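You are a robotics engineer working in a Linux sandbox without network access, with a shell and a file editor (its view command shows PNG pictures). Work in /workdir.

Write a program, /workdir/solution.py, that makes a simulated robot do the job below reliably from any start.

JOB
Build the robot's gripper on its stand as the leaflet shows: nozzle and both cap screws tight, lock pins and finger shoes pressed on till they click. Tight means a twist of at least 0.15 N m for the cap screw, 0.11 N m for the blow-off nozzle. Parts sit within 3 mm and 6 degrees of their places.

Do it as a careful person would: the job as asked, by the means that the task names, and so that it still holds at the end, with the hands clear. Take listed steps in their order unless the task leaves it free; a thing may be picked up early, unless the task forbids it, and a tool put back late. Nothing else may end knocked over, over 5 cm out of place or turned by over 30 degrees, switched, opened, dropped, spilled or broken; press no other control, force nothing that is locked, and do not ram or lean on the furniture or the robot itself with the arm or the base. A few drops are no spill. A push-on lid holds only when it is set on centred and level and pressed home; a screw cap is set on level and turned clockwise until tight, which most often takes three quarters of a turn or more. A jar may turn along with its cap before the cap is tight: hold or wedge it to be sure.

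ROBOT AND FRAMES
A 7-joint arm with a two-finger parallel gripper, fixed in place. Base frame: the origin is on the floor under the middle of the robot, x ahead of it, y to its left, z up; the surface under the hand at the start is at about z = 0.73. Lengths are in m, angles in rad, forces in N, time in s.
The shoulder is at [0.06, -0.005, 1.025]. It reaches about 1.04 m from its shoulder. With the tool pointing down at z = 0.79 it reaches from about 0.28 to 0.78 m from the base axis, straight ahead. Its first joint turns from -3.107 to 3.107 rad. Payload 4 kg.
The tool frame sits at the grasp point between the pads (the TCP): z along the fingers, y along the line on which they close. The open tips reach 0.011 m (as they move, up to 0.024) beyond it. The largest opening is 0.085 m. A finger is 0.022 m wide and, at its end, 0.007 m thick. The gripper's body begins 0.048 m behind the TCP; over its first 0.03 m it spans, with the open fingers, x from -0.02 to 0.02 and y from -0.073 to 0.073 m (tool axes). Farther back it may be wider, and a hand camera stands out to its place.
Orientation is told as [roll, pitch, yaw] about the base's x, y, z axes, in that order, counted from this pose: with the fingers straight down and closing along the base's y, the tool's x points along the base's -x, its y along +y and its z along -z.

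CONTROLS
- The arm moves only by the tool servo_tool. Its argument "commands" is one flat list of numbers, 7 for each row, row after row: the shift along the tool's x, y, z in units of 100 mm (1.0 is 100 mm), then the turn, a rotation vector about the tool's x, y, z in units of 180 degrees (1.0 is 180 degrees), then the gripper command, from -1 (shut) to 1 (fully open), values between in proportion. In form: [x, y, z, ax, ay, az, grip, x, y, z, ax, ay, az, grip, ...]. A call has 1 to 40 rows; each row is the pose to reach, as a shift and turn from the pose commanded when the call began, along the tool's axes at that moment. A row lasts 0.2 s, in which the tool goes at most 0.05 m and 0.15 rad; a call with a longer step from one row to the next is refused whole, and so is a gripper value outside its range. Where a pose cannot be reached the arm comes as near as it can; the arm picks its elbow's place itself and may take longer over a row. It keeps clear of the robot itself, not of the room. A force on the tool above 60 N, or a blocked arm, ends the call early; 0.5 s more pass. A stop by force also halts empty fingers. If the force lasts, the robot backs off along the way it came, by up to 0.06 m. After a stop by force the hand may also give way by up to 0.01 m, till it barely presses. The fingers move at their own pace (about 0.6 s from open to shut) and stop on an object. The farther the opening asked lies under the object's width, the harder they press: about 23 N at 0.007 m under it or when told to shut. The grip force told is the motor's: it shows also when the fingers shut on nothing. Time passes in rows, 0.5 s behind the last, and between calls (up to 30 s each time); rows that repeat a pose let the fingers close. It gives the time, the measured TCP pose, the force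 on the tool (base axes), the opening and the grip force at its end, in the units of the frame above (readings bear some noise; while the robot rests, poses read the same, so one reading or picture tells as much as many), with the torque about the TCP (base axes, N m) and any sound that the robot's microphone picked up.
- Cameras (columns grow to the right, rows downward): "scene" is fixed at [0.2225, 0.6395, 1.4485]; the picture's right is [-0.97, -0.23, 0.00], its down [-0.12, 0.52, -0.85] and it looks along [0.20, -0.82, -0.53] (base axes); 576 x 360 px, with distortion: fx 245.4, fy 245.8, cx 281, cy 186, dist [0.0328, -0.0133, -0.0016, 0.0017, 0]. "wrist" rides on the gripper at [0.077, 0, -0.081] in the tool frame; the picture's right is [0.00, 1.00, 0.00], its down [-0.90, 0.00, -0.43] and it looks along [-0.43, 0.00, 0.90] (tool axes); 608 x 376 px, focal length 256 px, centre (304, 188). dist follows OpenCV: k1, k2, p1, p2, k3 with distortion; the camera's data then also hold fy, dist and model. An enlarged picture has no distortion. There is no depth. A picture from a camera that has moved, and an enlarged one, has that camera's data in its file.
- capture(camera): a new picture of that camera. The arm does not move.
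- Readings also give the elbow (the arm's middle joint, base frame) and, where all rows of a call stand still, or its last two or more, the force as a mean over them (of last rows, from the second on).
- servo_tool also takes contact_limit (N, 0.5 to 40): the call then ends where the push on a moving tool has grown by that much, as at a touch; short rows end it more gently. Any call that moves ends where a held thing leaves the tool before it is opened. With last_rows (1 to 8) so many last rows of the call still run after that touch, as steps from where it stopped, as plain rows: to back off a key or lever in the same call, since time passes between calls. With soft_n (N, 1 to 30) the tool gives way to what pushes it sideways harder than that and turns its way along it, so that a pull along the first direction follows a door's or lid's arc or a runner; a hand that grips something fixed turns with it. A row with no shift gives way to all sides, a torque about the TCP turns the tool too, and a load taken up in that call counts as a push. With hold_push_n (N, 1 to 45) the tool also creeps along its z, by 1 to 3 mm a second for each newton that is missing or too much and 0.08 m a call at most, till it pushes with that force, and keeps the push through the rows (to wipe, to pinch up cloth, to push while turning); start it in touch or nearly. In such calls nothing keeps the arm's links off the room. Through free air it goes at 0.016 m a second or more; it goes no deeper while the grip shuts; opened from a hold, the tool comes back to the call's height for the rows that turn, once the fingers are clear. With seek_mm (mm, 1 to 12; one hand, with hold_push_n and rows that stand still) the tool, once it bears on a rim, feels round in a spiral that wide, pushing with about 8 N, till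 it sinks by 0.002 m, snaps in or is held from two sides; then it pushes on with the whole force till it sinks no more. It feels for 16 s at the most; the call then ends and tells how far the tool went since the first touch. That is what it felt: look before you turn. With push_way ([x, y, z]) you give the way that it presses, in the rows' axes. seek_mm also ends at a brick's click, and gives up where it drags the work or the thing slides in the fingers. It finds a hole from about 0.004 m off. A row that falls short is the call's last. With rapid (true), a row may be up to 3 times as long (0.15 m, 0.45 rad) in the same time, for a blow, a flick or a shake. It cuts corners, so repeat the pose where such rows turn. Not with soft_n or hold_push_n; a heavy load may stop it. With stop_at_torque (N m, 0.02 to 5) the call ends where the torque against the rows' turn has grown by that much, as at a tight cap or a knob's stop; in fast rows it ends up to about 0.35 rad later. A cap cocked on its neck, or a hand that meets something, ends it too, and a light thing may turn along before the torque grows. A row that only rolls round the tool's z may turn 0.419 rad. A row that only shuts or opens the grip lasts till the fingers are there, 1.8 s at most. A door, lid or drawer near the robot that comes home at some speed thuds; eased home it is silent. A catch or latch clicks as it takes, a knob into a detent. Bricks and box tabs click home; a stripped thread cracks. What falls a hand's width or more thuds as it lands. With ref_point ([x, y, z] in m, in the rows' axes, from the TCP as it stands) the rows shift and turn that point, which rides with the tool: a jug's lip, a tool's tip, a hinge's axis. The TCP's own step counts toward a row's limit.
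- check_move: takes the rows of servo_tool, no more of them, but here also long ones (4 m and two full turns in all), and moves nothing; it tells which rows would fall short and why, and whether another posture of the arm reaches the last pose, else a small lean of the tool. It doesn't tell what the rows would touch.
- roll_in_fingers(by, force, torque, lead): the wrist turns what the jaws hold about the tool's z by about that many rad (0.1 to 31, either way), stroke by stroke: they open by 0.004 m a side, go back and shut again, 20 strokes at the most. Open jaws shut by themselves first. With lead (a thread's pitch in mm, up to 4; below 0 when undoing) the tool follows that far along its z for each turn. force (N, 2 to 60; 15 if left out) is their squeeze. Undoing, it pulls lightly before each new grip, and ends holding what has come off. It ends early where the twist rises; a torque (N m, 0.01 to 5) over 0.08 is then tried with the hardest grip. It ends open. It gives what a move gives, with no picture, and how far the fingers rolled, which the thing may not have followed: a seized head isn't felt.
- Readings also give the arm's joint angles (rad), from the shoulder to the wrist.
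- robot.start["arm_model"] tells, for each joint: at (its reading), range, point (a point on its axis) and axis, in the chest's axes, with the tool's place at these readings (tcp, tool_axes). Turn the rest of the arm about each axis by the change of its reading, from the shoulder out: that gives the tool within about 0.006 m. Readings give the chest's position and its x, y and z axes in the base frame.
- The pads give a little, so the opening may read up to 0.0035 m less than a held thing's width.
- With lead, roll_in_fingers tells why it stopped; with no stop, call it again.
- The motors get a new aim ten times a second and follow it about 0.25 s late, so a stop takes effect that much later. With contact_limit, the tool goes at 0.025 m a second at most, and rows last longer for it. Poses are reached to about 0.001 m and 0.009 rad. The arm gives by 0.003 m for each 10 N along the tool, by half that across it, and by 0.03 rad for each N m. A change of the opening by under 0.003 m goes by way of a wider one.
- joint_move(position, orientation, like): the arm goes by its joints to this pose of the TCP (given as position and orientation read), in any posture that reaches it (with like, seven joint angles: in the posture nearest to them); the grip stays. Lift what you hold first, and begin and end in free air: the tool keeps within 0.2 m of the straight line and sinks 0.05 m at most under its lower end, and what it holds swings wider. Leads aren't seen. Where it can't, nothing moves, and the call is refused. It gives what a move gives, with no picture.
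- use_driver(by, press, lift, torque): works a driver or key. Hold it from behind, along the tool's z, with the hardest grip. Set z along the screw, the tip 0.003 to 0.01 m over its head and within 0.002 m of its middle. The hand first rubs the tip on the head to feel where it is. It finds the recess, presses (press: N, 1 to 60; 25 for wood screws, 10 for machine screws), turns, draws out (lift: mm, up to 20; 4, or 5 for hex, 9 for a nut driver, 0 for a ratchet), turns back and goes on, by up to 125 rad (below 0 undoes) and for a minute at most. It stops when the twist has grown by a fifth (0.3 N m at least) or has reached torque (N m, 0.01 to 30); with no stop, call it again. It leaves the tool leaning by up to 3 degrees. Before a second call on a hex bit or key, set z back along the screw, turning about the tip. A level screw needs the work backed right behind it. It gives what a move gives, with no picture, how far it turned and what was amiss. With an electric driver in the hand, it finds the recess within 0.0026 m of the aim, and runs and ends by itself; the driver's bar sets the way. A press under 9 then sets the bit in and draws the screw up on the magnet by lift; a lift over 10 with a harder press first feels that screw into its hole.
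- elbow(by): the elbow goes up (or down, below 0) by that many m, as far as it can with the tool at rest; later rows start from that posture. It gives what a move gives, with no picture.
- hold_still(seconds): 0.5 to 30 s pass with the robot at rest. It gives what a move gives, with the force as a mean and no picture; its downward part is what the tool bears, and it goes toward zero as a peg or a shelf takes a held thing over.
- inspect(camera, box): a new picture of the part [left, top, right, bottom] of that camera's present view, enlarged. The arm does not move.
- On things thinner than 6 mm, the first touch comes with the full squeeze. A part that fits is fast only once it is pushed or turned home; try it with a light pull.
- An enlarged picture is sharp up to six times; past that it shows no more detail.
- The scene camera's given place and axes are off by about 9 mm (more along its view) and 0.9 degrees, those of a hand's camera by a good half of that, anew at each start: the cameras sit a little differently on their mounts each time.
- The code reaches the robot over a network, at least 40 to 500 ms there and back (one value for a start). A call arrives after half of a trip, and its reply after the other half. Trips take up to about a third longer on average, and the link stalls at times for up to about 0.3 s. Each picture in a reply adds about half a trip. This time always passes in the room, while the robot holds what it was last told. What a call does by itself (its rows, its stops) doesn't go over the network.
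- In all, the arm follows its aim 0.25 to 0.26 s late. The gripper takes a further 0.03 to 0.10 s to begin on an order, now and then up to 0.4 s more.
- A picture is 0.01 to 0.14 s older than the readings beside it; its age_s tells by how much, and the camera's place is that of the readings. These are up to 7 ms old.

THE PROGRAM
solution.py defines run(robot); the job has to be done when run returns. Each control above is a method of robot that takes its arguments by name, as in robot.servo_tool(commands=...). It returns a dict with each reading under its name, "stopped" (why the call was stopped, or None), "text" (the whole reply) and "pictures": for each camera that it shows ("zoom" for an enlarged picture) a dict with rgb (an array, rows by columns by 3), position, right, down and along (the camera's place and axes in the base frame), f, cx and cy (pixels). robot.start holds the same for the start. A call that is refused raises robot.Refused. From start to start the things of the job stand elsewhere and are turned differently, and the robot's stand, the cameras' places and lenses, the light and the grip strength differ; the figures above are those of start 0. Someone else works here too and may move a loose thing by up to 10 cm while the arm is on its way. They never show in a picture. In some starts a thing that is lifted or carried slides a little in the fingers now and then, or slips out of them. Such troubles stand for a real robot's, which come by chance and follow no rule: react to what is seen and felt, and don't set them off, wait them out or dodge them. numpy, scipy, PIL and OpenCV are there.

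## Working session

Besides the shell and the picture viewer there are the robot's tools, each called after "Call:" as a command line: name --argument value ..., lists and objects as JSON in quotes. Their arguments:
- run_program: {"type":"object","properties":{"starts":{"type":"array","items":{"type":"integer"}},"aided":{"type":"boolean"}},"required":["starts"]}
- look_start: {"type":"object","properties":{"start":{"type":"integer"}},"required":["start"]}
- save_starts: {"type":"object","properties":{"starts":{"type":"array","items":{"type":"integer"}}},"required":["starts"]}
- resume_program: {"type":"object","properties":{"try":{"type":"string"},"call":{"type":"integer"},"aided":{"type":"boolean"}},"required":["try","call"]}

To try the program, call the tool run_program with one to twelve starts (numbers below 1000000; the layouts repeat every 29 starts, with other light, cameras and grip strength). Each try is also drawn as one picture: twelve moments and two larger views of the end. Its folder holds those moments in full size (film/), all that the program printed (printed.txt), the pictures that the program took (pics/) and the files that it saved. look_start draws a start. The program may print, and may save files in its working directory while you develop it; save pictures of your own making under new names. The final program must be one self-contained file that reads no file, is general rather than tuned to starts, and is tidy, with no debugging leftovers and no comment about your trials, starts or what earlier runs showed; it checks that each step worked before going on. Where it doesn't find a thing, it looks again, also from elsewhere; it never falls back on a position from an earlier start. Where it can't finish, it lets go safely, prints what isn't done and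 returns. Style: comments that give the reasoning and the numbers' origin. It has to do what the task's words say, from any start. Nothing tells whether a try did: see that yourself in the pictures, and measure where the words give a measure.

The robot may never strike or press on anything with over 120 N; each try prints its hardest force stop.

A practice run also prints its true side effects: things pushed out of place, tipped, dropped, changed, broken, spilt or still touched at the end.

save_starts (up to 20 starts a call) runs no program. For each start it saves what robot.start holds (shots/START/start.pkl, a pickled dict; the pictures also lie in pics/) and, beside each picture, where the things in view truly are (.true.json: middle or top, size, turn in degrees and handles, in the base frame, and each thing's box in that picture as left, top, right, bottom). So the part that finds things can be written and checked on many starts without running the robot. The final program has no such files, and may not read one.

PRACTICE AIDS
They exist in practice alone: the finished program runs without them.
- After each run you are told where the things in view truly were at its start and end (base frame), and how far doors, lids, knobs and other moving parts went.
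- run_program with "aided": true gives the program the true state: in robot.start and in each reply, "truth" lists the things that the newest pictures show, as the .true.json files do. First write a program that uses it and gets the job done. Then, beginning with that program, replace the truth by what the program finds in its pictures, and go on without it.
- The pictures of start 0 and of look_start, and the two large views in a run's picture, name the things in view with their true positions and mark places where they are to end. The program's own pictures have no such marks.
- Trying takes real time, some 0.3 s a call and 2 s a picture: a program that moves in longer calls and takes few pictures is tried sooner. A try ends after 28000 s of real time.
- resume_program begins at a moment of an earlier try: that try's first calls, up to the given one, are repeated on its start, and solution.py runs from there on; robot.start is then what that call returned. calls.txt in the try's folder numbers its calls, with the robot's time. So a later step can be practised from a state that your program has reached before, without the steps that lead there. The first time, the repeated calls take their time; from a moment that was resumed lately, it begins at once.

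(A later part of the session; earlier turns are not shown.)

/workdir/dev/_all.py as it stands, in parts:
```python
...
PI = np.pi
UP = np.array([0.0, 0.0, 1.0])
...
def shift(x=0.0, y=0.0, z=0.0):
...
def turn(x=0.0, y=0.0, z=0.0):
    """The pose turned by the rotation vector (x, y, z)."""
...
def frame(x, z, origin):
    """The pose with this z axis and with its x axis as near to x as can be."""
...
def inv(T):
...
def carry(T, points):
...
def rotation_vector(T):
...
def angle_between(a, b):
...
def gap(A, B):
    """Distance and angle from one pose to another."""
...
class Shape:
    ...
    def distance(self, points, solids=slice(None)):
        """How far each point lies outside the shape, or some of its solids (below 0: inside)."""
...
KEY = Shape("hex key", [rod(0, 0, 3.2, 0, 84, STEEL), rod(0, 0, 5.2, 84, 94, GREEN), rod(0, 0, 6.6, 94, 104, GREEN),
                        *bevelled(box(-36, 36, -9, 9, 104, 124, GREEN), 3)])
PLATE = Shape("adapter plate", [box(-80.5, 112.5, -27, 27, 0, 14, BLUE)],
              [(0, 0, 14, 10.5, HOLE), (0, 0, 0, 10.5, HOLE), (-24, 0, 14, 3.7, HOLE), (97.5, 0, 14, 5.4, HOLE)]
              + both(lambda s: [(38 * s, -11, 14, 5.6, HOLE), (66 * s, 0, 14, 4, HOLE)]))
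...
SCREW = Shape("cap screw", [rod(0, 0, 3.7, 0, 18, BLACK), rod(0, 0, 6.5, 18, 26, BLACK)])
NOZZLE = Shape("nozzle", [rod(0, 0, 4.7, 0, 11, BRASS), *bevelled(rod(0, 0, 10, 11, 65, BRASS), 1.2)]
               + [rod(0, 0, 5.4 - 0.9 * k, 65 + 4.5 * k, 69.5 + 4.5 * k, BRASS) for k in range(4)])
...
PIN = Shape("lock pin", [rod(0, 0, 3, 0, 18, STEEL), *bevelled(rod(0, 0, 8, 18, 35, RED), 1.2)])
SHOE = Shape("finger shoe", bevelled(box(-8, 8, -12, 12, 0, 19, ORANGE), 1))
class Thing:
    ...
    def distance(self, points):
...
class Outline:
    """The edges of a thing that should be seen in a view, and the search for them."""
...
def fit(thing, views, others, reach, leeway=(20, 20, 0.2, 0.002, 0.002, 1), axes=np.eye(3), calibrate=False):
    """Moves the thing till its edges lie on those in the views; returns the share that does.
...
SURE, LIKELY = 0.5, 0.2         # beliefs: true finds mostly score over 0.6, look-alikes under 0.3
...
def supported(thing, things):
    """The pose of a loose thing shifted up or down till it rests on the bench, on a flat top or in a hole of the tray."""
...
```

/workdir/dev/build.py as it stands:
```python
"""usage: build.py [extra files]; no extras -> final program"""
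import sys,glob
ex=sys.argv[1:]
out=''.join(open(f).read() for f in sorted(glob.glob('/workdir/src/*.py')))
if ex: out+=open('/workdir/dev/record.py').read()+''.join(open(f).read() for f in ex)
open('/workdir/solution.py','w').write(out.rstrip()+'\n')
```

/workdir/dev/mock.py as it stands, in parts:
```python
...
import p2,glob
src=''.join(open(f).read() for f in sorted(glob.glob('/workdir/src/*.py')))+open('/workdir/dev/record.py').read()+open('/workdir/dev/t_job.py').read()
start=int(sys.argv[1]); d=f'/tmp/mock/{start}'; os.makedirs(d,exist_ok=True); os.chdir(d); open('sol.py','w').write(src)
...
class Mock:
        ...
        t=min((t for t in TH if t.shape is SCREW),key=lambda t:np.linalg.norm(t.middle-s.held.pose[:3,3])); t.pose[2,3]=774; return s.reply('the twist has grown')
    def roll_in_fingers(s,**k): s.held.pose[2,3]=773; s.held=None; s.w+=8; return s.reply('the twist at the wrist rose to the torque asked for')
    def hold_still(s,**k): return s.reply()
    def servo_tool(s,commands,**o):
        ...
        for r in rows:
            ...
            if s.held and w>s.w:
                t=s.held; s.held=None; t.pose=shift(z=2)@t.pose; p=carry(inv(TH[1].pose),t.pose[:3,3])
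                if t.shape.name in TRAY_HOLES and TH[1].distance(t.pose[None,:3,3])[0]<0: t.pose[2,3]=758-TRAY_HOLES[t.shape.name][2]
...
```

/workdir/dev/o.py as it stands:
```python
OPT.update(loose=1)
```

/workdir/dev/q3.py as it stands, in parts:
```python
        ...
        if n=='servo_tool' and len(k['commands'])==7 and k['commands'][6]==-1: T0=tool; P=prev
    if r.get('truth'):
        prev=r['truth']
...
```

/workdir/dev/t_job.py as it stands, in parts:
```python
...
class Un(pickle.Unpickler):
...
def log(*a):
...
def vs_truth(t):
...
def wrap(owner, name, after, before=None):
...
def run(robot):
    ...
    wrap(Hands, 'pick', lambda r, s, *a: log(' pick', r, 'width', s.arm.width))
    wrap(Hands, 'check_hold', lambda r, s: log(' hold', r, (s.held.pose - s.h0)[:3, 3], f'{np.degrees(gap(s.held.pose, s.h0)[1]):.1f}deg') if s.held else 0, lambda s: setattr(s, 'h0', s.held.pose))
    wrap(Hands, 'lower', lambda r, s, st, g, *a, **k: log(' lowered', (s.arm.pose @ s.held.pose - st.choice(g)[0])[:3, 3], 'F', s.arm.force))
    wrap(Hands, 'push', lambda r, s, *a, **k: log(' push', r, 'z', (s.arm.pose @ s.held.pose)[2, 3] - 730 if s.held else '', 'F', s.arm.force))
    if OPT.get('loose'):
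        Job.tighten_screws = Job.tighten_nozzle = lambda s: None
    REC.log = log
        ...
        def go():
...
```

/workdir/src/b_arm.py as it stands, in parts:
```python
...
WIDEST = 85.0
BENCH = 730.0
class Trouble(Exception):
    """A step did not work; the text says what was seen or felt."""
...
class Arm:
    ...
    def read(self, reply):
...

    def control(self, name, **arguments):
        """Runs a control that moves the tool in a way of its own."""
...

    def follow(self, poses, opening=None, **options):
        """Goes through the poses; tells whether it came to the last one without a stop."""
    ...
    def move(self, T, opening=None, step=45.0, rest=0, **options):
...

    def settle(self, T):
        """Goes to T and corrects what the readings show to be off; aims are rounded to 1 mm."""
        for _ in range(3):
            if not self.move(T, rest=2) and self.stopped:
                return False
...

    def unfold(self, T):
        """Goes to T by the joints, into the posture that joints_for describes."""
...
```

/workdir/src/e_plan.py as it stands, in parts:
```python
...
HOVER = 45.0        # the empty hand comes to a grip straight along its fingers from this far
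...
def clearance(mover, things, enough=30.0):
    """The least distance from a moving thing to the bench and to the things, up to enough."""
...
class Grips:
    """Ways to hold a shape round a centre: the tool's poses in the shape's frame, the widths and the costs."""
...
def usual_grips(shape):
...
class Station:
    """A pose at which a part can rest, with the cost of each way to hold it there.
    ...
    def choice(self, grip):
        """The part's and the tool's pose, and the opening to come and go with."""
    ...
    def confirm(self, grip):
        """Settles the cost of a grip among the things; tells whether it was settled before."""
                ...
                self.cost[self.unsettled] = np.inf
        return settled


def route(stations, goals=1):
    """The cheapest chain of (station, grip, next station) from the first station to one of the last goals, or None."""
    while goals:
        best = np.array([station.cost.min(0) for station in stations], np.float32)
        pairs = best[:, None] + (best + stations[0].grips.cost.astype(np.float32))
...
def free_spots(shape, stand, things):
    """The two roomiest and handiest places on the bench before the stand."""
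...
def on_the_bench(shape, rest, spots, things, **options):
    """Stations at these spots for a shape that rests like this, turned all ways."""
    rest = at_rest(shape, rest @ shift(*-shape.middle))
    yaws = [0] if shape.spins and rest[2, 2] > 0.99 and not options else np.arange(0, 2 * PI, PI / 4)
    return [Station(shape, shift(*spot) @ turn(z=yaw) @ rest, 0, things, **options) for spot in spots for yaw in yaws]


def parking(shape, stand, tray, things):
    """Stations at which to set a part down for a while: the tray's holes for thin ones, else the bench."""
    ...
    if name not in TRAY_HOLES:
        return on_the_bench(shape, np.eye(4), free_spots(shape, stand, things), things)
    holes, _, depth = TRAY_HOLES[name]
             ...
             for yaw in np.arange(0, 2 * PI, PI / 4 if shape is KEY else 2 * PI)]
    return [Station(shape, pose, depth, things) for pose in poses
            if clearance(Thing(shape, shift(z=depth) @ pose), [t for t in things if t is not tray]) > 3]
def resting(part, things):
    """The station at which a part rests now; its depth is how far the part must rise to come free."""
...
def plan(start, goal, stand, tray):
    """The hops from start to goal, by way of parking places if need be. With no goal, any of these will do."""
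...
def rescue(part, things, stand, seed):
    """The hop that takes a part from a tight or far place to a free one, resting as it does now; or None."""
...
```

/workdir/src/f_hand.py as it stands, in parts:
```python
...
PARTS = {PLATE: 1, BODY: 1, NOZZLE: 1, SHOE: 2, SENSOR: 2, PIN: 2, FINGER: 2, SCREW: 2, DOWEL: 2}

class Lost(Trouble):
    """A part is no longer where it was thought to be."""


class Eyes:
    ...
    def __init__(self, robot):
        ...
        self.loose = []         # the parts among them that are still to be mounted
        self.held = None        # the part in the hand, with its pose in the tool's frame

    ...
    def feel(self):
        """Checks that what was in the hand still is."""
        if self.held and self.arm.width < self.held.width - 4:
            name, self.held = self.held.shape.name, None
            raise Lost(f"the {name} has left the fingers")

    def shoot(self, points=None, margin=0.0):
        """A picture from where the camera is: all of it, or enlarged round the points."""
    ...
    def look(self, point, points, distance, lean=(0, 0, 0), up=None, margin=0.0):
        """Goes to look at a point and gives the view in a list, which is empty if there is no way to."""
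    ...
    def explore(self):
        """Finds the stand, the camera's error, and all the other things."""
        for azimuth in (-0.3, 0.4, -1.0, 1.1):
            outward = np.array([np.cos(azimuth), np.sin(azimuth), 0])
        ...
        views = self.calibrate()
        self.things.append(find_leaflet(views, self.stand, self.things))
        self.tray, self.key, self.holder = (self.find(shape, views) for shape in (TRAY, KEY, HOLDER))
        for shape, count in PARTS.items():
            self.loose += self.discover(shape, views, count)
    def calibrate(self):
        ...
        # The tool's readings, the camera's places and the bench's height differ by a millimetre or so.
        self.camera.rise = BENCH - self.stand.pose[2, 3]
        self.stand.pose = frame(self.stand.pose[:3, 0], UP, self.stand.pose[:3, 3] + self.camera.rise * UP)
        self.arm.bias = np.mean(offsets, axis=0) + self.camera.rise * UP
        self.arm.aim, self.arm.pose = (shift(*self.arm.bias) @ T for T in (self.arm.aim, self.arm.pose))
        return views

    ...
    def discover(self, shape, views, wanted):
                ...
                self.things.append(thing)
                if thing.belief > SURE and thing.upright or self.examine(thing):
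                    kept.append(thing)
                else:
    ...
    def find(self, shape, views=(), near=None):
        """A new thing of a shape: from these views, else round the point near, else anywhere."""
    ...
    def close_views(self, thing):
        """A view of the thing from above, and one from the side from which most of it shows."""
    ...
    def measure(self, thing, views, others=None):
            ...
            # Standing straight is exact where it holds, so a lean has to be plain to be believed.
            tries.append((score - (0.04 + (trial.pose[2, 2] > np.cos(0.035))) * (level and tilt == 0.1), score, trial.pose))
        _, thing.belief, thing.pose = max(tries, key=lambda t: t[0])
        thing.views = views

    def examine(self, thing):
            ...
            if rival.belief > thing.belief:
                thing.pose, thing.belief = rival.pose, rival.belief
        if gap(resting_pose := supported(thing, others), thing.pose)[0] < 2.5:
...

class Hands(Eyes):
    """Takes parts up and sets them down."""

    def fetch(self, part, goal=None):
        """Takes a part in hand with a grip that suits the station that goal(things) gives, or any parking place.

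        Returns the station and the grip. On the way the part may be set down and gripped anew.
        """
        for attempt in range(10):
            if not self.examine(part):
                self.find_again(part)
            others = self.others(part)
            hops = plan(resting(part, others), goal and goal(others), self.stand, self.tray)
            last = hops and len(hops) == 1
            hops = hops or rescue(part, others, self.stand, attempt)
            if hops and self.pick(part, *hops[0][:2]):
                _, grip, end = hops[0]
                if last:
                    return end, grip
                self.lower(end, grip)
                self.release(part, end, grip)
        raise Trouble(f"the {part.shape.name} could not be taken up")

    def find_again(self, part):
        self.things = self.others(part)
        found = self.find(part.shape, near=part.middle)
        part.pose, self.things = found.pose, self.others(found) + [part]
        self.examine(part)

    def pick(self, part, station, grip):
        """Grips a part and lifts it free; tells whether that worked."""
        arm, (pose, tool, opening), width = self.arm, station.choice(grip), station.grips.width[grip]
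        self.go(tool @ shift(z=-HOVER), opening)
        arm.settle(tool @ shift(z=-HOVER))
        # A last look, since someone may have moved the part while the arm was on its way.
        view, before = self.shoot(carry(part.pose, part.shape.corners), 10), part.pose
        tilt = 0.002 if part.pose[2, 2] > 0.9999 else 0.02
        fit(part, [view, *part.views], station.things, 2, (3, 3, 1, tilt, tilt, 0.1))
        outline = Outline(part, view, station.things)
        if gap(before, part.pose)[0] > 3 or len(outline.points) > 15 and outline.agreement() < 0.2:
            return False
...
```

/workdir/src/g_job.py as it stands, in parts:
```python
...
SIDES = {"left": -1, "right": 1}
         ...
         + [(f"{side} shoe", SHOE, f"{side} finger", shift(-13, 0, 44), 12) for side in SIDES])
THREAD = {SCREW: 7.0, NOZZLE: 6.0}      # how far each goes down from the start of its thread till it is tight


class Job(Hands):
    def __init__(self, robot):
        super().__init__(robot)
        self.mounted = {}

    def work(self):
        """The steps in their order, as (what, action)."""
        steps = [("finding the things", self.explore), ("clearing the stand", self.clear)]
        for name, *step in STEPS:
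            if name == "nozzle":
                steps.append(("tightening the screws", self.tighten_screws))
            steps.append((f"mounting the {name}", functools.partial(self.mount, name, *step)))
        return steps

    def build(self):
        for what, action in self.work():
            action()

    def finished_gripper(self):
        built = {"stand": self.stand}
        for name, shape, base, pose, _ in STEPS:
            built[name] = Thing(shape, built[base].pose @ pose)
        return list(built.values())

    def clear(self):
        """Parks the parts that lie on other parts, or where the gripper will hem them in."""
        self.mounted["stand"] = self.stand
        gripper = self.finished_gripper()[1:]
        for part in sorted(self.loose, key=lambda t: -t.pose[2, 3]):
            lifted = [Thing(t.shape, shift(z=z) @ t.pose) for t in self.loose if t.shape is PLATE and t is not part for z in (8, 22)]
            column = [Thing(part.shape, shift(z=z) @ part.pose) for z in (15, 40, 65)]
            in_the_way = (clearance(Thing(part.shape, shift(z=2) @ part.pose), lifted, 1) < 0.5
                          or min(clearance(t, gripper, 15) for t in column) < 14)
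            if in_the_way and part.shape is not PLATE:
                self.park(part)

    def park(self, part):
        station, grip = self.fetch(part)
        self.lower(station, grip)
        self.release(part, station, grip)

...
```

```bash
cd /workdir; sed -i "s/    if r.get('truth'):/    if r.get('truth') and 'zoom' in r['pictures']:/" dev/q3.py; python3 dev/q3.py 019_start1 019_start3
```

```text
019_start1
74 ap screw before [-3.72  0.29 29.5 ] after [-3.12 -0.   29.68] tilt 0 yaw 45 cam-tool [-1.12 -0.28  0.07]
93 el dowel before [ 0.7   0.11 25.9 ] after [ 0.45 -0.34 25.6 ] tilt 0 yaw 30 cam-tool [-1.27 -0.17 -0.05]
115 per body before [ -1.15 -10.06  23.08] after [ -0.87 -10.53  22.2 ] tilt 0 yaw 45 cam-tool [-1.26 -0.41  0.15]
132 er plate before [ 1.01  0.49 18.  ] after [ 2.06 -0.46 18.31] tilt 0 yaw -90 cam-tool [-0.87 -0.59 -0.09]
153 el dowel before [ 1.52 -0.23 27.31] after [ 1.99  0.26 27.09] tilt 7 yaw 15 cam-tool [-1.   -0.24  0.39]
181 el dowel before [-0.44 -1.38 27.  ] after [-0.68 -0.1  26.9 ] tilt 1 yaw 0 cam-tool [-1.05 -0.36  0.17]
205 per body before [ -0.35 -10.79  23.58] after [ -0.32 -11.41  22.54] tilt 0 yaw 90 cam-tool [-1.25 -0.37 -0.08]
231 ap screw before [-4.12  0.36 31.52] after [-4.31 -0.38 31.27] tilt 0 yaw 91 cam-tool [-1.27 -0.2   0.04]
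019_start3
71 r finger before [-12.23   0.62  21.76] after [-12.33  -0.1   21.55] tilt 0 yaw -45 cam-tool [-0.31 -1.2  -0.16]
92 er plate before [ 0.32  0.18 16.6 ] after [ 0.6   0.05 16.1 ] tilt 0 yaw -90 cam-tool [-0.23 -1.18  0.02]
117 el dowel before [-1.36 -0.56 27.4 ] after [-2.19  0.4  27.38] tilt 1 yaw 0 cam-tool [-0.2  -0.87 -0.06]
141 el dowel before [ 0.42 -0.4  26.5 ] after [-0.09 -0.11 27.1 ] tilt 0 yaw -15 cam-tool [-0.44 -0.92 -0.37]
168 per body before [-0.19 -9.68 23.2 ] after [ -0.41 -11.56  22.42] tilt 0 yaw 90 cam-tool [-0.39 -0.9  -0.02]
193 ap screw before [-5.51  0.73 29.77] after [-5.89  0.25 29.74] tilt 0 yaw 90 cam-tool [-0.13 -0.8  -0.12]
222 ap screw before [-3.37  0.33 29.4 ] after [-3.44 -0.5  29.71] tilt 1 yaw -89 cam-tool [-0.33 -1.19 -0.29]
249 f nozzle before [-0.66  1.01 27.9 ] after [ 0.12  0.18 27.3 ] tilt 0 yaw -15 cam-tool [-0.35 -0.75  0.2 ]
272 w sensor before [ 4.77 -0.23 31.88] after [ 4.49 -0.37 31.46] tilt 0 yaw 0 cam-tool [-0.28 -0.64 -0.24]
```

```bash
cd /workdir; python3 - <<'E'
p='src/f_hand.py'; s=open(p).read()
s=s[:s.index("class Hands(Eyes):")]+'''class Hands(Eyes):
    """Takes parts up and sets them down."""

    def fetch(self, part, goal=None):
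        """Takes a part in hand with a grip that suits the station that goal(things) gives, or any parking place.

        Returns the station and the grip. On the way the part may be set down and gripped anew.
        """
        misses = 0
        for attempt in range(12):
            if not self.examine(part):
                self.find_again(part)
            others = self.others(part)
            # Every third miss gives a grip of another kind its chance.
            hops = misses % 3 < 2 and plan(resting(part, others), goal and goal(others), self.stand, self.tray)
            last = hops and len(hops) == 1
            hops = hops or rescue(part, others, self.stand, attempt)
            if not hops or not self.pick(part, *hops[0][:2]):
                misses += 1
                continue
            _, grip, end = hops[0]
            if last:
                return end, grip
            self.lower(end, grip)
            self.release(end, grip)
            misses = 0
        raise Trouble(f"the {part.shape.name} could not be taken up")

    def find_again(self, part):
        self.things = self.others(part)
        found = self.find(part.shape, near=part.middle)
        part.pose, self.things = alike(found.pose, part), self.others(found) + [part]
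        self.examine(part)

    def reach(self, part, station, grip):
        """Brings the open fingers round a part. Gives the pose that they will leave it in, or None."""
        arm, (pose, tool, opening) = self.arm, station.choice(grip)
        self.go(tool @ shift(z=-HOVER), opening)
        # A last look, since someone may have moved the part while the arm was on its way.
        view = self.shoot(carry(part.pose, part.shape.corners), 10)
        outline = Outline(part, view, station.things)
        if len(outline.points) > 15 and outline.agreement() < 0.15:
            return None
        arm.move(tool @ shift(z=-25), step=12, contact_limit=6)
        if arm.settle(tool @ shift(z=-20), contact_limit=6):
            arm.follow([tool @ shift(z=-back) for back in (15, 11, 8, 6, 4, 2, 1, 0, 0)], contact_limit=6)
        if gap(arm.pose, tool)[0] < 3:
            return pose
        arm.move(tool @ shift(z=-HOVER), step=12)
        return None

    def pick(self, part, station, grip):
        """Grips a part and lifts it free; tells whether that worked."""
        arm, grips, opening = self.arm, station.grips, station.choice(grip)[2]
        pose = self.reach(part, station, grip)
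        if pose is None:
            return False
        arm.follow([arm.aim], 0)
        if grips.width[grip] - 4 < arm.width < opening - 2:
            self.held = Held(part, self.squared(inv(arm.pose) @ pose, grips, grip), grips.centre, arm.width)
            self.things = self.others(part)
            lifted = arm.move(shift(*station.way * (station.depth + 8)) @ arm.aim, step=5, contact_limit=20)
            self.feel()
            if lifted:
                return True
        self.let_go(opening)
        return False

    @staticmethod
    def squared(seen, grips, grip):
        """A part's pose in the shut fingers: they centre and square it, and leave it three freedoms of six."""
        planned = inv(grips.poses[grip])
        centre = carry(planned, grips.centre)
        offset = (carry(seen, grips.centre) - centre) * (1, 0, 1)
        return shift(*centre + offset) @ turn(y=rotation_vector(seen @ inv(planned))[1]) @ shift(*-centre) @ planned

    def check_hold(self):
        """Looks whether the part has slid in the fingers, and allows for it."""
        held = self.held
        view = self.shoot(carry(self.arm.pose @ held.pose, held.shape.corners), 10)
        tool = view.hand.pose
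        part = Thing(held.shape, tool @ held.pose)
        agreement = fit(part, [view], self.things, 5, (1, 0.1, 2.5, 0.003, 0.03, 0.003), tool[:3, :3])
        # One view places a small part to some 2 mm, so less than that is no slide.
        if agreement > 0.4 and gap(inv(tool) @ part.pose, held.pose)[0] > (1.0 if held.shape is KEY else 2.5):
            held.pose = inv(tool) @ part.pose

    def height(self, station):
        """How far the held part still is from a station."""
        return ((self.arm.pose @ self.held.pose) - station.pose)[:3, 3] @ station.way

    def lower(self, station, grip):
        """Brings the held part down to a station, into its hole if it has one."""
        arm, pose, way, depth = self.arm, station.choice(grip)[0], station.way, station.depth

        def tool(height):
            return shift(*way * height) @ pose @ inv(self.held.pose)

        self.go(tool(depth + 20))
        self.check_hold()
        arm.move(tool(depth + 5), step=6, contact_limit=5)
        arm.settle(tool(depth + 5), contact_limit=5)
        # Short rows keep the first touch gentle; the chamfers lead a part in from about half a mm off.
        arm.move(tool(-3), step=1.5, contact_limit=7)
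        self.feel()
        entered = max(3.5, depth - 5) if depth else 6.0
        if depth and self.height(station) > entered:
            arm.press(-way, 10, 2, seek_mm=4)
            self.feel()
        if self.height(station) > entered:
            raise Trouble(f"the {self.held.shape.name} stays {self.height(station):.0f} mm above its place")
        if depth > 6 and self.height(station) > 3:
            arm.press(-way, 10, 8)

    def let_go(self, opening):
        """Opens the fingers and draws them back."""
        arm = self.arm
        if self.held:
            self.held.part.pose = arm.pose @ self.held.pose
            self.things.append(self.held.part)
        self.held = None
        arm.follow([arm.aim], opening)
        arm.move(arm.aim @ shift(z=-HOVER), step=12, contact_limit=15)

    def release(self, station, grip):
        """Lets go at a station; in a hole of the tray the part slides to the bottom."""
        part = self.held.part
        self.let_go(station.choice(grip)[2])
        if station.depth and self.tray.distance(station.pose[None, :3, 3])[0] < 0:
            part.pose = supported(Thing(part.shape, station.choice(grip)[0]), [self.tray])

    def set_down(self):
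        """Parks the held part: upright if the grip allows, else on the bench as it hangs."""
        held, stand = self.held, self.stand
        hanging = self.arm.pose @ held.pose
        for stations in (parking(held.shape, stand, self.tray, self.things, grips=held.grips),
                         on_the_bench(held.shape, shift(*-hanging[:3, 3]) @ hanging, free_spots(held.shape, stand, self.things),
                                      self.things, spins=1, grips=held.grips)):
            for station in sorted(stations, key=lambda s: s.cost.min()):
                if station.suits(0):
                    self.lower(station, 0)
                    return self.release(station, 0)
        raise Trouble(f"there is no place to set the {held.shape.name} down")

    def free_hand(self):
        """After trouble: sets down what is held and takes the hand up, as far as that can be done."""
        arm = self.arm
        for _ in range(3):
            try:
                arm.aim = arm.pose
                if not self.held:
                    return self.let_go(min(arm.width + 8, WIDEST))
                arm.move(shift(z=25) @ arm.aim, step=3, contact_limit=20)
                self.feel()
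                return self.set_down()
            except (Trouble, self.robot.Refused):
                pass
        # With no way to a free place, the part goes straight down till it bears on something.
        arm.move(shift(z=BENCH - arm.pose[2, 3]) @ arm.pose, step=3, contact_limit=5)
        self.let_go(min(arm.width + 8, WIDEST))

'''
s=s.replace('''class Lost(Trouble):
    """A part is no longer where it was thought to be."""
''','''class Held(Thing):
    """A part in the fingers, with its pose in the tool's frame."""

    def __init__(self, part, pose, centre, width):
        super().__init__(part.shape, pose)
        self.part, self.centre, self.width = part, centre, width

    @property
    def grips(self):
        return Grips(self.centre, [inv(self.pose)], [round(self.width)], [0.0])


def alike(pose, thing):
    """The key looks the same turned by half a turn; of the two poses, the one nearer to the thing's."""
    return pose @ turn(z=PI) if thing.shape is KEY and pose[:3, 0] @ thing.pose[:3, 0] < 0 else pose
''')
s=s.replace("        self.held = None        # the part in the hand, with its pose in the tool's frame","        self.held = None")
s=s.replace('''            name, self.held = self.held.shape.name, None
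            raise Lost(f"the {name} has left the fingers")''','''            part = self.held.part
            part.pose, self.held = self.arm.pose @ self.held.pose, None
            part.pose = supported(part, self.things)
            self.things.append(part)
            raise Trouble(f"the {part.shape.name} has left the fingers")''')
s=s.replace("thing.pose, thing.belief = rival.pose, rival.belief","thing.pose, thing.belief = alike(rival.pose, thing), rival.belief")
s=s.replace("        thing.views = views\n","")
s=s.replace("(score - (0.04 + (trial","(score - (0.08 + (trial")
s=s.replace('''                if thing.belief > SURE and thing.upright or self.examine(thing):
                    kept.append(thing)''','''                resting_pose = supported(thing, self.others(thing))
                if thing.belief > SURE and thing.upright and gap(resting_pose, thing.pose)[0] < 4:
                    thing.pose = resting_pose
                    kept.append(thing)
                elif self.examine(thing):
                    kept.append(thing)''')
open(p,'w').write(s)

p='src/b_arm.py'; s=open(p).read()
s=s.replace("    def settle(self, T):","    def settle(self, T, **options):").replace("if not self.move(T, rest=2) and self.stopped:","if not self.move(T, rest=2, **options) and self.stopped:")
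s=s.replace('''    def unfold(self, T):''','''    def press(self, way, force, rows, **options):
        """Pushes this way with a force for so many rows; tells whether something clicked."""
        self.follow([self.aim] * rows, hold_push_n=force, push_way=(way @ self.aim[:3, :3]).tolist(), **options)
        self.aim = self.pose
        return any("click" in line for line in self.text.splitlines() if not line.startswith("stopped"))

    def unfold(self, T):''')
open(p,'w').write(s)

p='src/e_plan.py'; s=open(p).read()
s=s.replace('''        return settled

''','''        return settled

    def suits(self, grip):
        self.confirm(grip)
        return bool(np.isfinite(self.cost[:, grip].min()))

''')
s=s.replace("def parking(shape, stand, tray, things):","def parking(shape, stand, tray, things, **options):").replace("return on_the_bench(shape, np.eye(4), free_spots(shape, stand, things), things)","return on_the_bench(shape, np.eye(4), free_spots(shape, stand, things), things, **options)").replace("    return [Station(shape, pose, depth, things) for pose in poses","    return [Station(shape, pose, depth, things, **options) for pose in poses")
s=s.replace('''    yaws = [0] if shape.spins and rest[2, 2] > 0.99 and not options else np.arange(0, 2 * PI, PI / 4)
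    return [Station(shape, shift(*spot) @ turn(z=yaw) @ rest, 0, things, **options) for spot in spots for yaw in yaws]''','''    return [Station(shape, shift(*spot) @ turn(z=yaw) @ rest, 0, things, **options)
            for spot in spots for yaw in np.arange(0, 2 * PI, PI / 4)]''')
open(p,'w').write(s)

p='src/g_job.py'; s=open(p).read()
s=s[:s.index("class Job(Hands):")]+'''class Job(Hands):
    def __init__(self, robot):
        super().__init__(robot)
        self.parts = {}         # by the names of the steps

    def work(self):
        """The steps in their order, as (what, action)."""
        steps = [("finding the things", self.explore), ("clearing the stand", self.clear)]
        for name, *step in STEPS:
            steps.append((f"mounting the {name}", functools.partial(self.mount, name, *step)))
            if name == "right screw":
                steps += [("tightening the screws", self.tighten_screws), ("putting the key back", self.put_back)]
            if name == "nozzle":
                steps.append(("tightening the nozzle", self.tighten_nozzle))
        return steps

    def build(self):
        steps = self.work()
        for index, (what, action) in enumerate(steps):
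            for _ in range(4):
                try:
                    action()
                    break
                except (Trouble, self.robot.Refused) as trouble:
                    print(f"Trouble with {what}: {trouble}.")
                    self.free_hand()
            else:
                print("Not done: " + ", ".join(what for what, _ in steps[index:]) + ".")
                break
        self.arm.move(shift(z=40) @ self.arm.aim, contact_limit=10)

    def clear(self):
        """Parks the parts that lie on the plate, or where the gripper will hem them in."""
        built = {"stand": self.stand}
        for name, shape, base, pose, _ in STEPS:
            built[name] = Thing(shape, built[base].pose @ pose)
        gripper = list(built.values())[1:]
        for part in sorted((t for t in self.loose if t.shape is not PLATE), key=lambda t: -t.pose[2, 3]):
            lifted = [Thing(PLATE, shift(z=z) @ t.pose) for t in self.loose if t.shape is PLATE for z in (8, 22)]
            column = [Thing(part.shape, shift(z=z) @ part.pose) for z in (15, 40, 65)]
            if (clearance(Thing(part.shape, shift(z=4) @ part.pose), lifted, 1) < 0.5
                    or min(clearance(t, gripper, 12) for t in column) < 11):
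                station, grip = self.fetch(part)
                self.lower(station, grip)
                self.release(station, grip)

    def next_part(self, shape):
        parts = [t for t in self.loose if t.shape is shape] or [self.find(shape)]
        part = max(parts, key=lambda t: t.belief + t.upright)
        self.loose = [t for t in self.loose if t is not part]
        return part

    def check(self, part, pose):
        """Looks whether a part sits at a pose, and notes how it has used its play."""
        self.measure(part, self.close_views(part))
        offset = carry(pose, part.shape.middle) - part.middle
        angle = angle_between(part.pose[:3, 2], UP) if part.shape.spins else gap(part.pose, pose)[1]
        # The job allows 3 mm and 6 degrees; the rest is left for the error of the look.
        if part.belief < 0.3 or np.linalg.norm(offset * (1, 1, 0.8)) > 2.5 or angle > 0.09:
            raise Trouble(f"the {part.shape.name} is not seen at its place")
        part.pose = frame(part.pose[:3, 0], UP, (*part.pose[:2, 3], pose[2, 3]))

    def mount(self, name, shape, base, pose, depth):
        base = self.parts.get(base, self.stand)
        if name not in self.parts:
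            self.parts[name] = self.next_part(shape)
        elif base is not self.stand:
            self.check(base, base.pose)
        part, pose = self.parts[name], base.pose @ pose
        station, grip = self.fetch(part, lambda things: Station(shape, pose, depth, things, usual_grips(shape).straight))
        self.lower(station, grip)
        if shape in (PIN, SHOE):
            self.arm.press(-UP, 25, 10)
        self.release(station, grip)
        part.pose = station.choice(grip)[0]
        self.check(part, part.pose)

    def tighten_screws(self):
        grips = usual_grips(KEY)
        screws = [self.parts[f"{side} screw"] for side in SIDES]

        def over(screw, things):
            return Station(KEY, frame((1, 0, 0), UP, carry(screw.pose, (0, 0, 31))), 0, things,
                           grips.centred & (grips.width == 18), spins=12)

        _, grip = self.fetch(self.key, functools.partial(over, screws[0]))
        for screw in screws:
            station = over(screw, self.things)
            if not station.suits(grip):
                raise Trouble("the key does not get to the screw")
            self.drive(screw, station.choice(grip)[0])

    def drive(self, screw, pose):
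        arm = self.arm
        self.go(shift(z=20) @ pose @ inv(self.held.pose))
        self.check_hold()
        for _ in range(8):
            arm.settle(pose @ inv(self.held.pose), contact_limit=5)
            # 0.25 N m leaves a margin over the 0.15 asked for.
            arm.control("use_driver", by=60, press=10, lift=5, torque=0.25)
            self.feel()
            if "twist" in (arm.stopped or ""):
                break
            pose = shift(z=-2) @ pose
        else:
            raise Trouble(f"the screw did not come tight ({arm.stopped})")
        screw.pose[2, 3] = self.parts["body"].pose[2, 3] - 10
        arm.move(shift(z=20) @ arm.aim, step=4)

    def put_back(self):
        station, grip = self.held and Station(KEY, self.key_home, 30, self.things, grips=self.held.grips), 0
        if not (station and station.suits(grip)):
            if self.held:
                self.set_down()
            station, grip = self.fetch(self.key, lambda things: Station(KEY, self.key_home, 30, things))
        self.lower(station, grip)
        self.release(station, grip)
        self.key.pose = self.key_home
        if not self.examine(self.key) or gap(self.key.pose, self.key_home)[0] > 8:
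            raise Trouble("the key is not seen in its holder")
        for name in ("body", "left screw", "right screw"):
            self.check(self.parts[name], self.parts[name].pose)

    def tighten_nozzle(self):
        nozzle = self.parts["nozzle"]
        station = Station(NOZZLE, nozzle.pose, 0, self.others(nozzle), usual_grips(NOZZLE).centred)
        grip = (station.cost.min(0) + station.grips.cost).argmin()
        if not station.suits(grip) or self.reach(nozzle, station, grip) is None:
            raise Trouble("the fingers do not get round the nozzle")
        # 0.16 N m leaves a margin over the 0.11 asked for; the thread's pitch is 1.5 mm.
        for _ in range(4):
            self.arm.control("roll_in_fingers", by=31, force=15, torque=0.16, lead=1.5)
            if "rose to the torque" in (self.arm.stopped or ""):
                break
        else:
            raise Trouble(f"the nozzle did not come tight ({self.arm.stopped})")
        self.let_go(station.choice(grip)[2])
        nozzle.pose[2, 3] = self.parts["plate"].pose[2, 3] + 3
        self.check(nozzle, nozzle.pose)


def run(robot):
    Job(robot).build()
'''
s=s.replace("THREAD = {SCREW: 7.0, NOZZLE: 6.0}      # how far each goes down from the start of its thread till it is tight\n","")
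open(p,'w').write(s)
p='src/f_hand.py'; s=open(p).read()
s=s.replace("        for shape, count in PARTS.items():","        self.key_home = frame(self.key.pose[:3, 0], UP, carry(self.holder.pose, (0, 0, 4)))\n        for shape, count in PARTS.items():")
s=s.replace('''        for azimuth in (-0.3, 0.4, -1.0, 1.1):''','''        self.things, self.loose = [], []
        for azimuth in (-0.3, 0.4, -1.0, 1.1):''')
s=s.replace("        self.camera.rise = BENCH - self.stand.pose[2, 3]\n        self.stand.pose = frame(self.stand.pose[:3, 0], UP, self.stand.pose[:3, 3] + self.camera.rise * UP)\n        self.arm.bias = np.mean(offsets, axis=0) + self.camera.rise * UP\n        self.arm.aim, self.arm.pose = (shift(*self.arm.bias) @ T for T in (self.arm.aim, self.arm.pose))\n","        rise = (BENCH - self.stand.pose[2, 3]) * UP\n        self.stand.pose = frame(self.stand.pose[:3, 0], UP, self.stand.pose[:3, 3] + rise)\n        self.camera.rise += rise[2]\n        self.arm.rebase(np.mean(offsets, axis=0) + rise)\n")
open(p,'w').write(s)
p='src/b_arm.py'; s=open(p).read()
s=s.replace('''    def control(self, name''','''    def rebase(self, offset):
        """Shifts the frame in which the poses are told."""
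        self.bias, self.pose, self.aim = self.bias + offset, shift(*offset) @ self.pose, shift(*offset) @ self.aim

    def control(self, name''')
open(p,'w').write(s)
p='dev/t_job.py'; s=open(p).read()
s=s.replace("    wrap(Hands, 'push', lambda r, s, *a, **k: log(' push', r, 'z', (s.arm.pose @ s.held.pose)[2, 3] - 730 if s.held else '', 'F', s.arm.force))","    wrap(Arm, 'press', lambda r, s, w, f, *a, **k: log(' press', f, r, 'z', (s.pose @ JOB.held.pose)[2, 3] - 730 if JOB.held else s.pose[2, 3] - 730, 'F', s.force))\n    wrap(Hands, 'free_hand', None, lambda s: log('!! TROUBLE', traceback.format_exc().split('\\n')[-2]))")
s=s.replace("Job.tighten_screws = Job.tighten_nozzle = lambda s: None","Job.tighten_screws = Job.tighten_nozzle = Job.put_back = lambda s: None")
s=s.replace("f'{np.degrees(gap(s.held.pose, s.h0)[1]):.1f}deg') if s.held","f'{np.degrees(gap(s.held.pose, s.h0)[1]):.1f}deg', vs_truth(Thing(s.held.shape, s.arm.pose @ s.held.pose))) if s.held").replace("log(' hold', r, ","log(' hold', ")
open(p,'w').write(s)
E
sed -i 's/self.things.append(find_leaflet/self.things.append(find_leaflet/' src/f_hand.py
sed -i 's/t.pose=shift(z=2)@t.pose/t.pose=shift(z=3)@t.pose/; s/def roll_in_fingers(s,\*\*k): s.held.pose\[2,3\]=773; s.held=None; s.w+=8;/def roll_in_fingers(s,**k): [t for t in TH if t.shape is NOZZLE][0].pose[2,3]=773;/' dev/mock.py
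(OMP_NUM_THREADS=1 timeout 570 python3 dev/mock.py 0 &); OMP_NUM_THREADS=1 timeout 570 python3 dev/mock.py 9; grep '!!\|Error\|NONE\|rescue\|>' /tmp/mock/[09]/trace.txt | cut -c1-200| head -40
```

```text
Trouble with putting the key back: there is no place to set the hex key down.
Trouble with putting the key back: there is no free way for the hand.
Trouble with putting the key back: there is no free way for the hand.
Trouble with putting the key back: the hex key is not to be seen.
Not done: putting the key back, mounting the nozzle, tightening the nozzle, mounting the left sensor, mounting the right sensor, mounting the left finger, mounting the right finger, mounting the left pin, mounting the right pin, mounting the left shoe, mounting the right shoe.
333 calls, cpu 121
/tmp/mock/0/trace.txt:[197 312s cpu84]  plan NONE
/tmp/mock/0/trace.txt:[197 312s cpu96]  rescue 13/15 w13 o23/25 c0.0/1.4 at[ 1. -5.]
/tmp/mock/0/trace.txt:[209 331s cpu96]    !! hand collides -1.1
/tmp/mock/0/trace.txt:[210 332s cpu96]    !! hand collides -1.2
/tmp/mock/0/trace.txt:[215 340s cpu102]  plan 44/38 w13 o25/25 c1.1/1.2 at[ 7. -2.]>0/0 w13 o25/25 c0.0/0.2 at[-4. -4.]
/tmp/mock/0/trace.txt:[255 409s cpu117]  plan 8/8 w72 o84/84 c0.1/0.1 at[  0. -12.]>0/0 w18 o30/30 c0.1/0.0 at[  0. -12.]
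/tmp/mock/9/trace.txt:[233 356s cpu103]  plan 15/15 w72 o84/84 c0.2/0.1 at[ -0. -12.]>0/0 w18 o30/30 c0.1/0.0 at[  0. -12.]
/tmp/mock/9/trace.txt:[268 409s cpu110] !! TROUBLE Trouble: there is no place to set the hex key down
/tmp/mock/9/trace.txt:[273 425s cpu110]    !! hand collides -11.9
/tmp/mock/9/trace.txt:[274 433s cpu110]    !! hand collides -24.4
/tmp/mock/9/trace.txt:[275 438s cpu110]    !! hand collides -24.1
/tmp/mock/9/trace.txt:[276 439s cpu110]    !! hand collides -12.8
/tmp/mock/9/trace.txt:[276 441s cpu111]  path NONE
/tmp/mock/9/trace.txt:[276 441s cpu111] !! TROUBLE Trouble: there is no free way for the hand
/tmp/mock/9/trace.txt:[277 441s cpu111]    !! hand collides -2.0
/tmp/mock/9/trace.txt:[278 441s cpu111]    !! hand collides -11.3
/tmp/mock/9/trace.txt:[278 443s cpu111]  path NONE
/tmp/mock/9/trace.txt:[278 443s cpu111] !! TROUBLE Trouble: there is no free way for the hand
/tmp/mock/9/trace.txt:[279 443s cpu111]    !! hand collides -8.0
/tmp/mock/9/trace.txt:[280 444s cpu111]    !! hand collides -6.4
/tmp/mock/9/trace.txt:[330 506s cpu121] !! TROUBLE Trouble: the hex key is not to be seen
```

```bash
cd /workdir; python3 - <<'E'
p='src/f_hand.py'; s=open(p).read()
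s=s.replace('''    def __init__(self, part, pose, centre, width):
        super().__init__(part.shape, pose)
        self.part, self.centre, self.width = part, centre, width''','''    def __init__(self, part, pose, centre, width, opening):
        super().__init__(part.shape, pose)
        self.part, self.centre, self.width, self.opening = part, centre, width, opening''')
s=s.replace("[round(self.width)], [0.0])","[self.width], [0.0])")
s=s.replace("grips.centre, arm.width)","grips.centre, grips.width[grip], arm.width)")
s=s.replace("self.arm.width < self.held.width - 4","self.arm.width < self.held.opening - 4")
open(p,'w').write(s)
E
pkill -f mock.py; OMP_NUM_THREADS=1 timeout 570 python3 dev/mock.py 9 last=11; grep '!!\|Error\|NONE\|rescue\|>' /tmp/mock/9/trace.txt | cut -c1-200| head -40; echo "OPT.update()" > dev/o.py; python3 dev/build.py dev/t_job.py dev/o.py
```

```text
344 calls, cpu 138
[233 358s cpu102]  plan 15/15 w72 o84/84 c0.2/0.1 at[ -0. -12.]>0/0 w18 o30/30 c0.1/0.0 at[  0. -12.]
```

Call:
run_program --starts '[0,3,6,10,21]' --aided true

```text
start 0: the program ran to its end; ended at 864 s after 464 calls; force stops 0; side effects: none; picture: runs/020_start0/film.png
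truly, at the start (base frame, m): adapter plate middle [0.487, -0.42, 0.737], turned 37.0 degrees; gripper body middle [0.588, -0.236, 0.756], turned 81.0 degrees; steel dowel middle [0.593, 0.122, 0.743], turned 72.0 degrees; jaw sensor middle [0.719, 0.208, 0.751], turned -109.0 degrees; gripper finger middle [0.415, -0.054, 0.758], turned 178.0 degrees; steel dowel middle [0.582, 0.342, 0.743], turned 19.0 degrees; jaw sensor middle [0.742, 0.043, 0.751], turned 175.0 degrees; gripper finger middle [0.694, -0.296, 0.758], turned -95.0 degrees; cap screw middle [0.714, 0.325, 0.735], turned -142.0 degrees; lock pin middle [0.74, 0.303, 0.747], turned 100.0 degrees; finger shoe middle [0.6, 0.261, 0.767], turned -24.0 degrees; cap screw middle [0.637, -0.078, 0.753], turned 95.0 degrees; lock pin middle [0.494, 0.068, 0.747], turned 143.0 degrees; finger shoe middle [0.627, 0.206, 0.767], turned -177.0 degrees; blow-off nozzle middle [0.653, 0.169, 0.788], turned -90.0 degrees; t-handle hex key middle [0.748, -0.235, 0.796], turned -90.0 degrees
truly, at the end (base frame, m): adapter plate middle [0.615, -0.022, 0.777], turned -91.0 degrees; gripper body middle [0.604, -0.005, 0.81], turned -90.0 degrees; jaw sensor middle [0.719, 0.208, 0.751], turned -109.0 degrees; gripper finger middle [0.415, -0.054, 0.758], turned 178.0 degrees; jaw sensor middle [0.742, 0.043, 0.751], turned 175.0 degrees; gripper finger middle [0.694, -0.296, 0.758], turned -95.0 degrees; lock pin middle [0.74, 0.303, 0.747], turned 100.0 degrees; finger shoe middle [0.6, 0.261, 0.767], turned -24.0 degrees; lock pin middle [0.494, 0.068, 0.747], turned 143.0 degrees; finger shoe middle [0.627, 0.206, 0.767], turned -177.0 degrees; blow-off nozzle middle [0.653, 0.169, 0.788], turned -90.0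 degrees
Trouble with tightening the screws: the hex key has left the fingers.
Trouble with tightening the screws: the hex key is not to be seen.
Trouble with tightening the screws: the hex key is not to be seen.
Trouble with tightening the screws: the hex key is not to be seen.
Not done: tightening the screws, putting the key back, mounting the nozzle, tightening the nozzle, mounting the left sensor, mounting the right sensor, mounting the left finger, mounting the right finger, mounting the left pin, mounting the right pin, mounting the left shoe, mounting the right shoe.
464 calls, cpu 122

start 3: the program ran to its end; ended at 2755 s after 677 calls; force stops 0; side effects: none; picture: runs/020_start3/film.png
truly, at the start (base frame, m): adapter plate middle [0.431, -0.28, 0.737], turned 12.0 degrees; gripper body middle [0.76, -0.141, 0.756], turned 103.0 degrees; steel dowel middle [0.495, 0.099, 0.743], turned 43.0 degrees; jaw sensor middle [0.714, 0.236, 0.751], turned 47.0 degrees; gripper finger middle [0.583, -0.423, 0.758], turned -61.0 degrees; steel dowel middle [0.502, 0.165, 0.743], turned 178.0 degrees; jaw sensor middle [0.468, -0.023, 0.751], turned 44.0 degrees; gripper finger middle [0.514, -0.519, 0.758], turned 83.0 degrees; cap screw middle [0.446, -0.089, 0.743], turned 144.0 degrees; lock pin middle [0.75, 0.099, 0.747], turned -113.0 degrees; finger shoe middle [0.601, 0.149, 0.767], turned 163.0 degrees; cap screw middle [0.527, -0.201, 0.743], turned 65.0 degrees; lock pin middle [0.702, 0.076, 0.747], turned -108.0 degrees; finger shoe middle [0.555, 0.198, 0.767], turned -5.0 degrees; blow-off nozzle middle [0.653, 0.119, 0.788], turned -90.0 degrees; t-handle hex key middle [0.748, -0.285, 0.796], turned -90.0 degrees
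truly, at the end (base frame, m): adapter plate middle [0.615, -0.071, 0.777], turned -90.0 degrees; gripper body middle [0.604, -0.055, 0.81], turned -89.0 degrees; jaw sensor middle [0.582, -0.031, 0.815], turned 20.0 degrees; gripper finger middle [0.616, -0.088, 0.858], turned -89.0 degrees; jaw sensor middle [0.582, -0.079, 0.815], turned 53.0 degrees; gripper finger middle [0.615, -0.022, 0.858], turned 90.0 degrees; lock pin middle [0.616, -0.097, 0.841], turned 147.0 degrees; finger shoe middle [0.615, -0.035, 0.884], turned 89.0 degrees; cap screw middle [0.615, 0.011, 0.787], turned 152.0 degrees; lock pin middle [0.615, -0.013, 0.841], turned -20.0 degrees; finger shoe middle [0.615, -0.075, 0.884], turned -89.0 degrees; blow-off nozzle middle [0.616, -0.153, 0.815], turned -129.0 degrees; t-handle hex key middle [0.748, -0.285, 0.796], turned -90.0 degrees; leaflet middle [0.941, -0.076, 0.863], turned -93.0 degrees
Trouble with tightening the screws: the screw did not come tight (the bit has found no recess).
677 calls, cpu 89

start 6: the program ran to its end; ended at 1026 s after 531 calls; force stops 0; side effects: none; picture: runs/020_start6/film.png
truly, at the start (base frame, m): adapter plate middle [0.529, -0.187, 0.737], turned -178.0 degrees; gripper body middle [0.627, -0.443, 0.756], turned -25.0 degrees; steel dowel middle [0.498, 0.062, 0.743], turned 142.0 degrees; jaw sensor middle [0.605, 0.15, 0.751], turned 33.0 degrees; gripper finger middle [0.661, -0.132, 0.758], turned -103.0 degrees; steel dowel middle [0.477, 0.121, 0.743], turned 170.0 degrees; jaw sensor middle [0.568, 0.42, 0.751], turned -35.0 degrees; gripper finger middle [0.701, -0.322, 0.758], turned -114.0 degrees; cap screw middle [0.731, 0.161, 0.743], turned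 -151.0 degrees; lock pin middle [0.668, 0.132, 0.758], turned -111.0 degrees; finger shoe middle [0.588, 0.218, 0.767], turned -140.0 degrees; cap screw middle [0.614, 0.109, 0.753], turned -44.0 degrees; lock pin middle [0.477, 0.452, 0.738], turned 23.0 degrees; finger shoe middle [0.623, 0.314, 0.767], turned 163.0 degrees; blow-off nozzle middle [0.653, 0.219, 0.788], turned -90.0 degrees
truly, at the end (base frame, m): adapter plate middle [0.615, 0.028, 0.777], turned -90.0 degrees; gripper body middle [0.604, 0.044, 0.81], turned -90.0 degrees; jaw sensor middle [0.605, 0.15, 0.751], turned 33.0 degrees; gripper finger middle [0.661, -0.132, 0.758], turned -103.0 degrees; jaw sensor middle [0.568, 0.42, 0.751], turned -35.0 degrees; gripper finger middle [0.701, -0.322, 0.758], turned -114.0 degrees; lock pin middle [0.668, 0.132, 0.758], turned -111.0 degrees; finger shoe middle [0.588, 0.218, 0.767], turned -140.0 degrees; cap screw middle [0.615, 0.111, 0.794], turned 47.0 degrees; lock pin middle [0.477, 0.452, 0.738], turned 23.0 degrees; finger shoe middle [0.642, 0.361, 0.767], turned 153.0 degrees; blow-off nozzle middle [0.653, 0.219, 0.788], turned -90.0 degrees
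Trouble with tightening the screws: the hex key is not to be seen.
Trouble with tightening the screws: the hex key is not to be seen.
Trouble with tightening the screws: the hex key is not to be seen.
Trouble with tightening the screws: the hex key is not to be seen.
Not done: tightening the screws, putting the key back, mounting the nozzle, tightening the nozzle, mounting the left sensor, mounting the right sensor, mounting the left finger, mounting the right finger, mounting the left pin, mounting the right pin, mounting the left shoe, mounting the right shoe.
531 calls, cpu 154

start 10: the program ran to its end; ended at 649 s after 317 calls; force stops 0; side effects: none; picture: runs/020_start10/film.png
truly, at the start (base frame, m): adapter plate middle [0.417, -0.321, 0.737], turned -57.0 degrees; gripper body middle [0.642, -0.266, 0.756], turned 71.0 degrees; jaw sensor middle [0.513, 0.284, 0.751], turned -102.0 degrees; gripper finger middle [0.773, -0.196, 0.758], turned 26.0 degrees; jaw sensor middle [0.732, 0.038, 0.751], turned 121.0 degrees; gripper finger middle [0.892, -0.363, 0.758], turned 53.0 degrees; lock pin middle [0.829, 0.229, 0.747], turned 155.0 degrees; finger shoe middle [0.555, 0.132, 0.767], turned -101.0 degrees; lock pin middle [0.729, 0.144, 0.747], turned -20.0 degrees; finger shoe middle [0.586, 0.055, 0.739], turned -167.0 degrees; blow-off nozzle middle [0.653, 0.119, 0.788], turned -90.0 degrees
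truly, at the end (base frame, m): adapter plate middle [0.615, -0.071, 0.777], turned -90.0 degrees; gripper body middle [0.642, -0.266, 0.756], turned 71.0 degrees; jaw sensor middle [0.513, 0.284, 0.751], turned -102.0 degrees; gripper finger middle [0.773, -0.196, 0.758], turned 26.0 degrees; steel dowel middle [0.634, 0.074, 0.743], turned -36.0 degrees; jaw sensor middle [0.732, 0.038, 0.751], turned 121.0 degrees; gripper finger middle [0.892, -0.363, 0.758], turned 53.0 degrees; finger shoe middle [0.555, 0.132, 0.767], turned -101.0 degrees; cap screw middle [0.557, 0.163, 0.76], turned 117.0 degrees; finger shoe middle [0.586, 0.055, 0.739], turned -167.0 degrees; blow-off nozzle middle [0.653, 0.119, 0.788], turned -90.0 degrees
Trouble with mounting the left dowel: the dowel has left the fingers.
Trouble with mounting the left dowel: the dowel is not to be seen.
Trouble with mounting the left dowel: the dowel is not to be seen.
Trouble with mounting the left dowel: the dowel is not to be seen.
Not done: mounting the left dowel, mounting the right dowel, mounting the body, mounting the left screw, mounting the right screw, tightening the screws, putting the key back, mounting the nozzle, tightening the nozzle, mounting the left sensor, mounting the right sensor, mounting the left finger, mounting the right finger, mounting the left pin, mounting the right pin, mounting the left shoe, mounting the right shoe.
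317 calls, cpu 170

start 21: the program ran to its end; ended at 1947 s after 621 calls; force stops 0; side effects: none; picture: runs/020_start21/film.png
truly, at the start (base frame, m): adapter plate middle [0.39, -0.21, 0.737], turned -144.0 degrees; gripper body middle [0.637, -0.408, 0.756], turned -80.0 degrees; steel dowel middle [0.497, 0.114, 0.743], turned -51.0 degrees; jaw sensor middle [0.51, -0.014, 0.751], turned -2.0 degrees; gripper finger middle [0.786, -0.19, 0.758], turned 66.0 degrees; steel dowel middle [0.626, -0.056, 0.753], turned 91.0 degrees; jaw sensor middle [0.507, 0.084, 0.751], turned 80.0 degrees; gripper finger middle [0.903, -0.452, 0.758], turned -172.0 degrees; cap screw middle [0.711, -0.191, 0.743], turned 64.0 degrees; lock pin middle [0.691, 0.309, 0.747], turned -173.0 degrees; finger shoe middle [0.606, 0.207, 0.767], turned 99.0 degrees; cap screw middle [0.632, -0.183, 0.753], turned -122.0 degrees; lock pin middle [0.588, 0.025, 0.747], turned -13.0 degrees; finger shoe middle [0.604, 0.104, 0.767], turned 134.0 degrees; blow-off nozzle middle [0.653, 0.069, 0.788], turned -90.0 degrees; t-handle hex key middle [0.748, -0.335, 0.796], turned -90.0 degrees
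truly, at the end (base frame, m): adapter plate middle [0.614, -0.121, 0.777], turned -92.0 degrees; gripper body middle [0.604, -0.105, 0.81], turned -92.0 degrees; jaw sensor middle [0.51, -0.014, 0.751], turned -2.0 degrees; gripper finger middle [0.786, -0.19, 0.758], turned 66.0 degrees; jaw sensor middle [0.459, 0.102, 0.738], turned -152.0 degrees; gripper finger middle [0.903, -0.452, 0.758], turned -172.0 degrees; lock pin middle [0.691, 0.309, 0.747], turned -173.0 degrees; finger shoe middle [0.606, 0.207, 0.767], turned 99.0 degrees; cap screw middle [0.616, -0.039, 0.787], turned -140.0 degrees; lock pin middle [0.588, 0.025, 0.747], turned -13.0 degrees; finger shoe middle [0.642, 0.104, 0.767], turned -136.0 degrees; blow-off nozzle middle [0.653, 0.069, 0.788], turned -90.0 degrees
Trouble with mounting the left screw: the cap screw is not seen at its place.
Trouble with putting the key back: the hex key stays 17 mm above its place.
Trouble with putting the key back: the hex key is not to be seen.
Trouble with putting the key back: the hex key is not to be seen.
Trouble with putting the key back: the hex key is not to be seen.
Not done: putting the key back, mounting the nozzle, tightening the nozzle, mounting the left sensor, mounting the right sensor, mounting the left finger, mounting the right finger, mounting the left pin, mounting the right pin, mounting the left shoe, mounting the right shoe.
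621 calls, cpu 140
```

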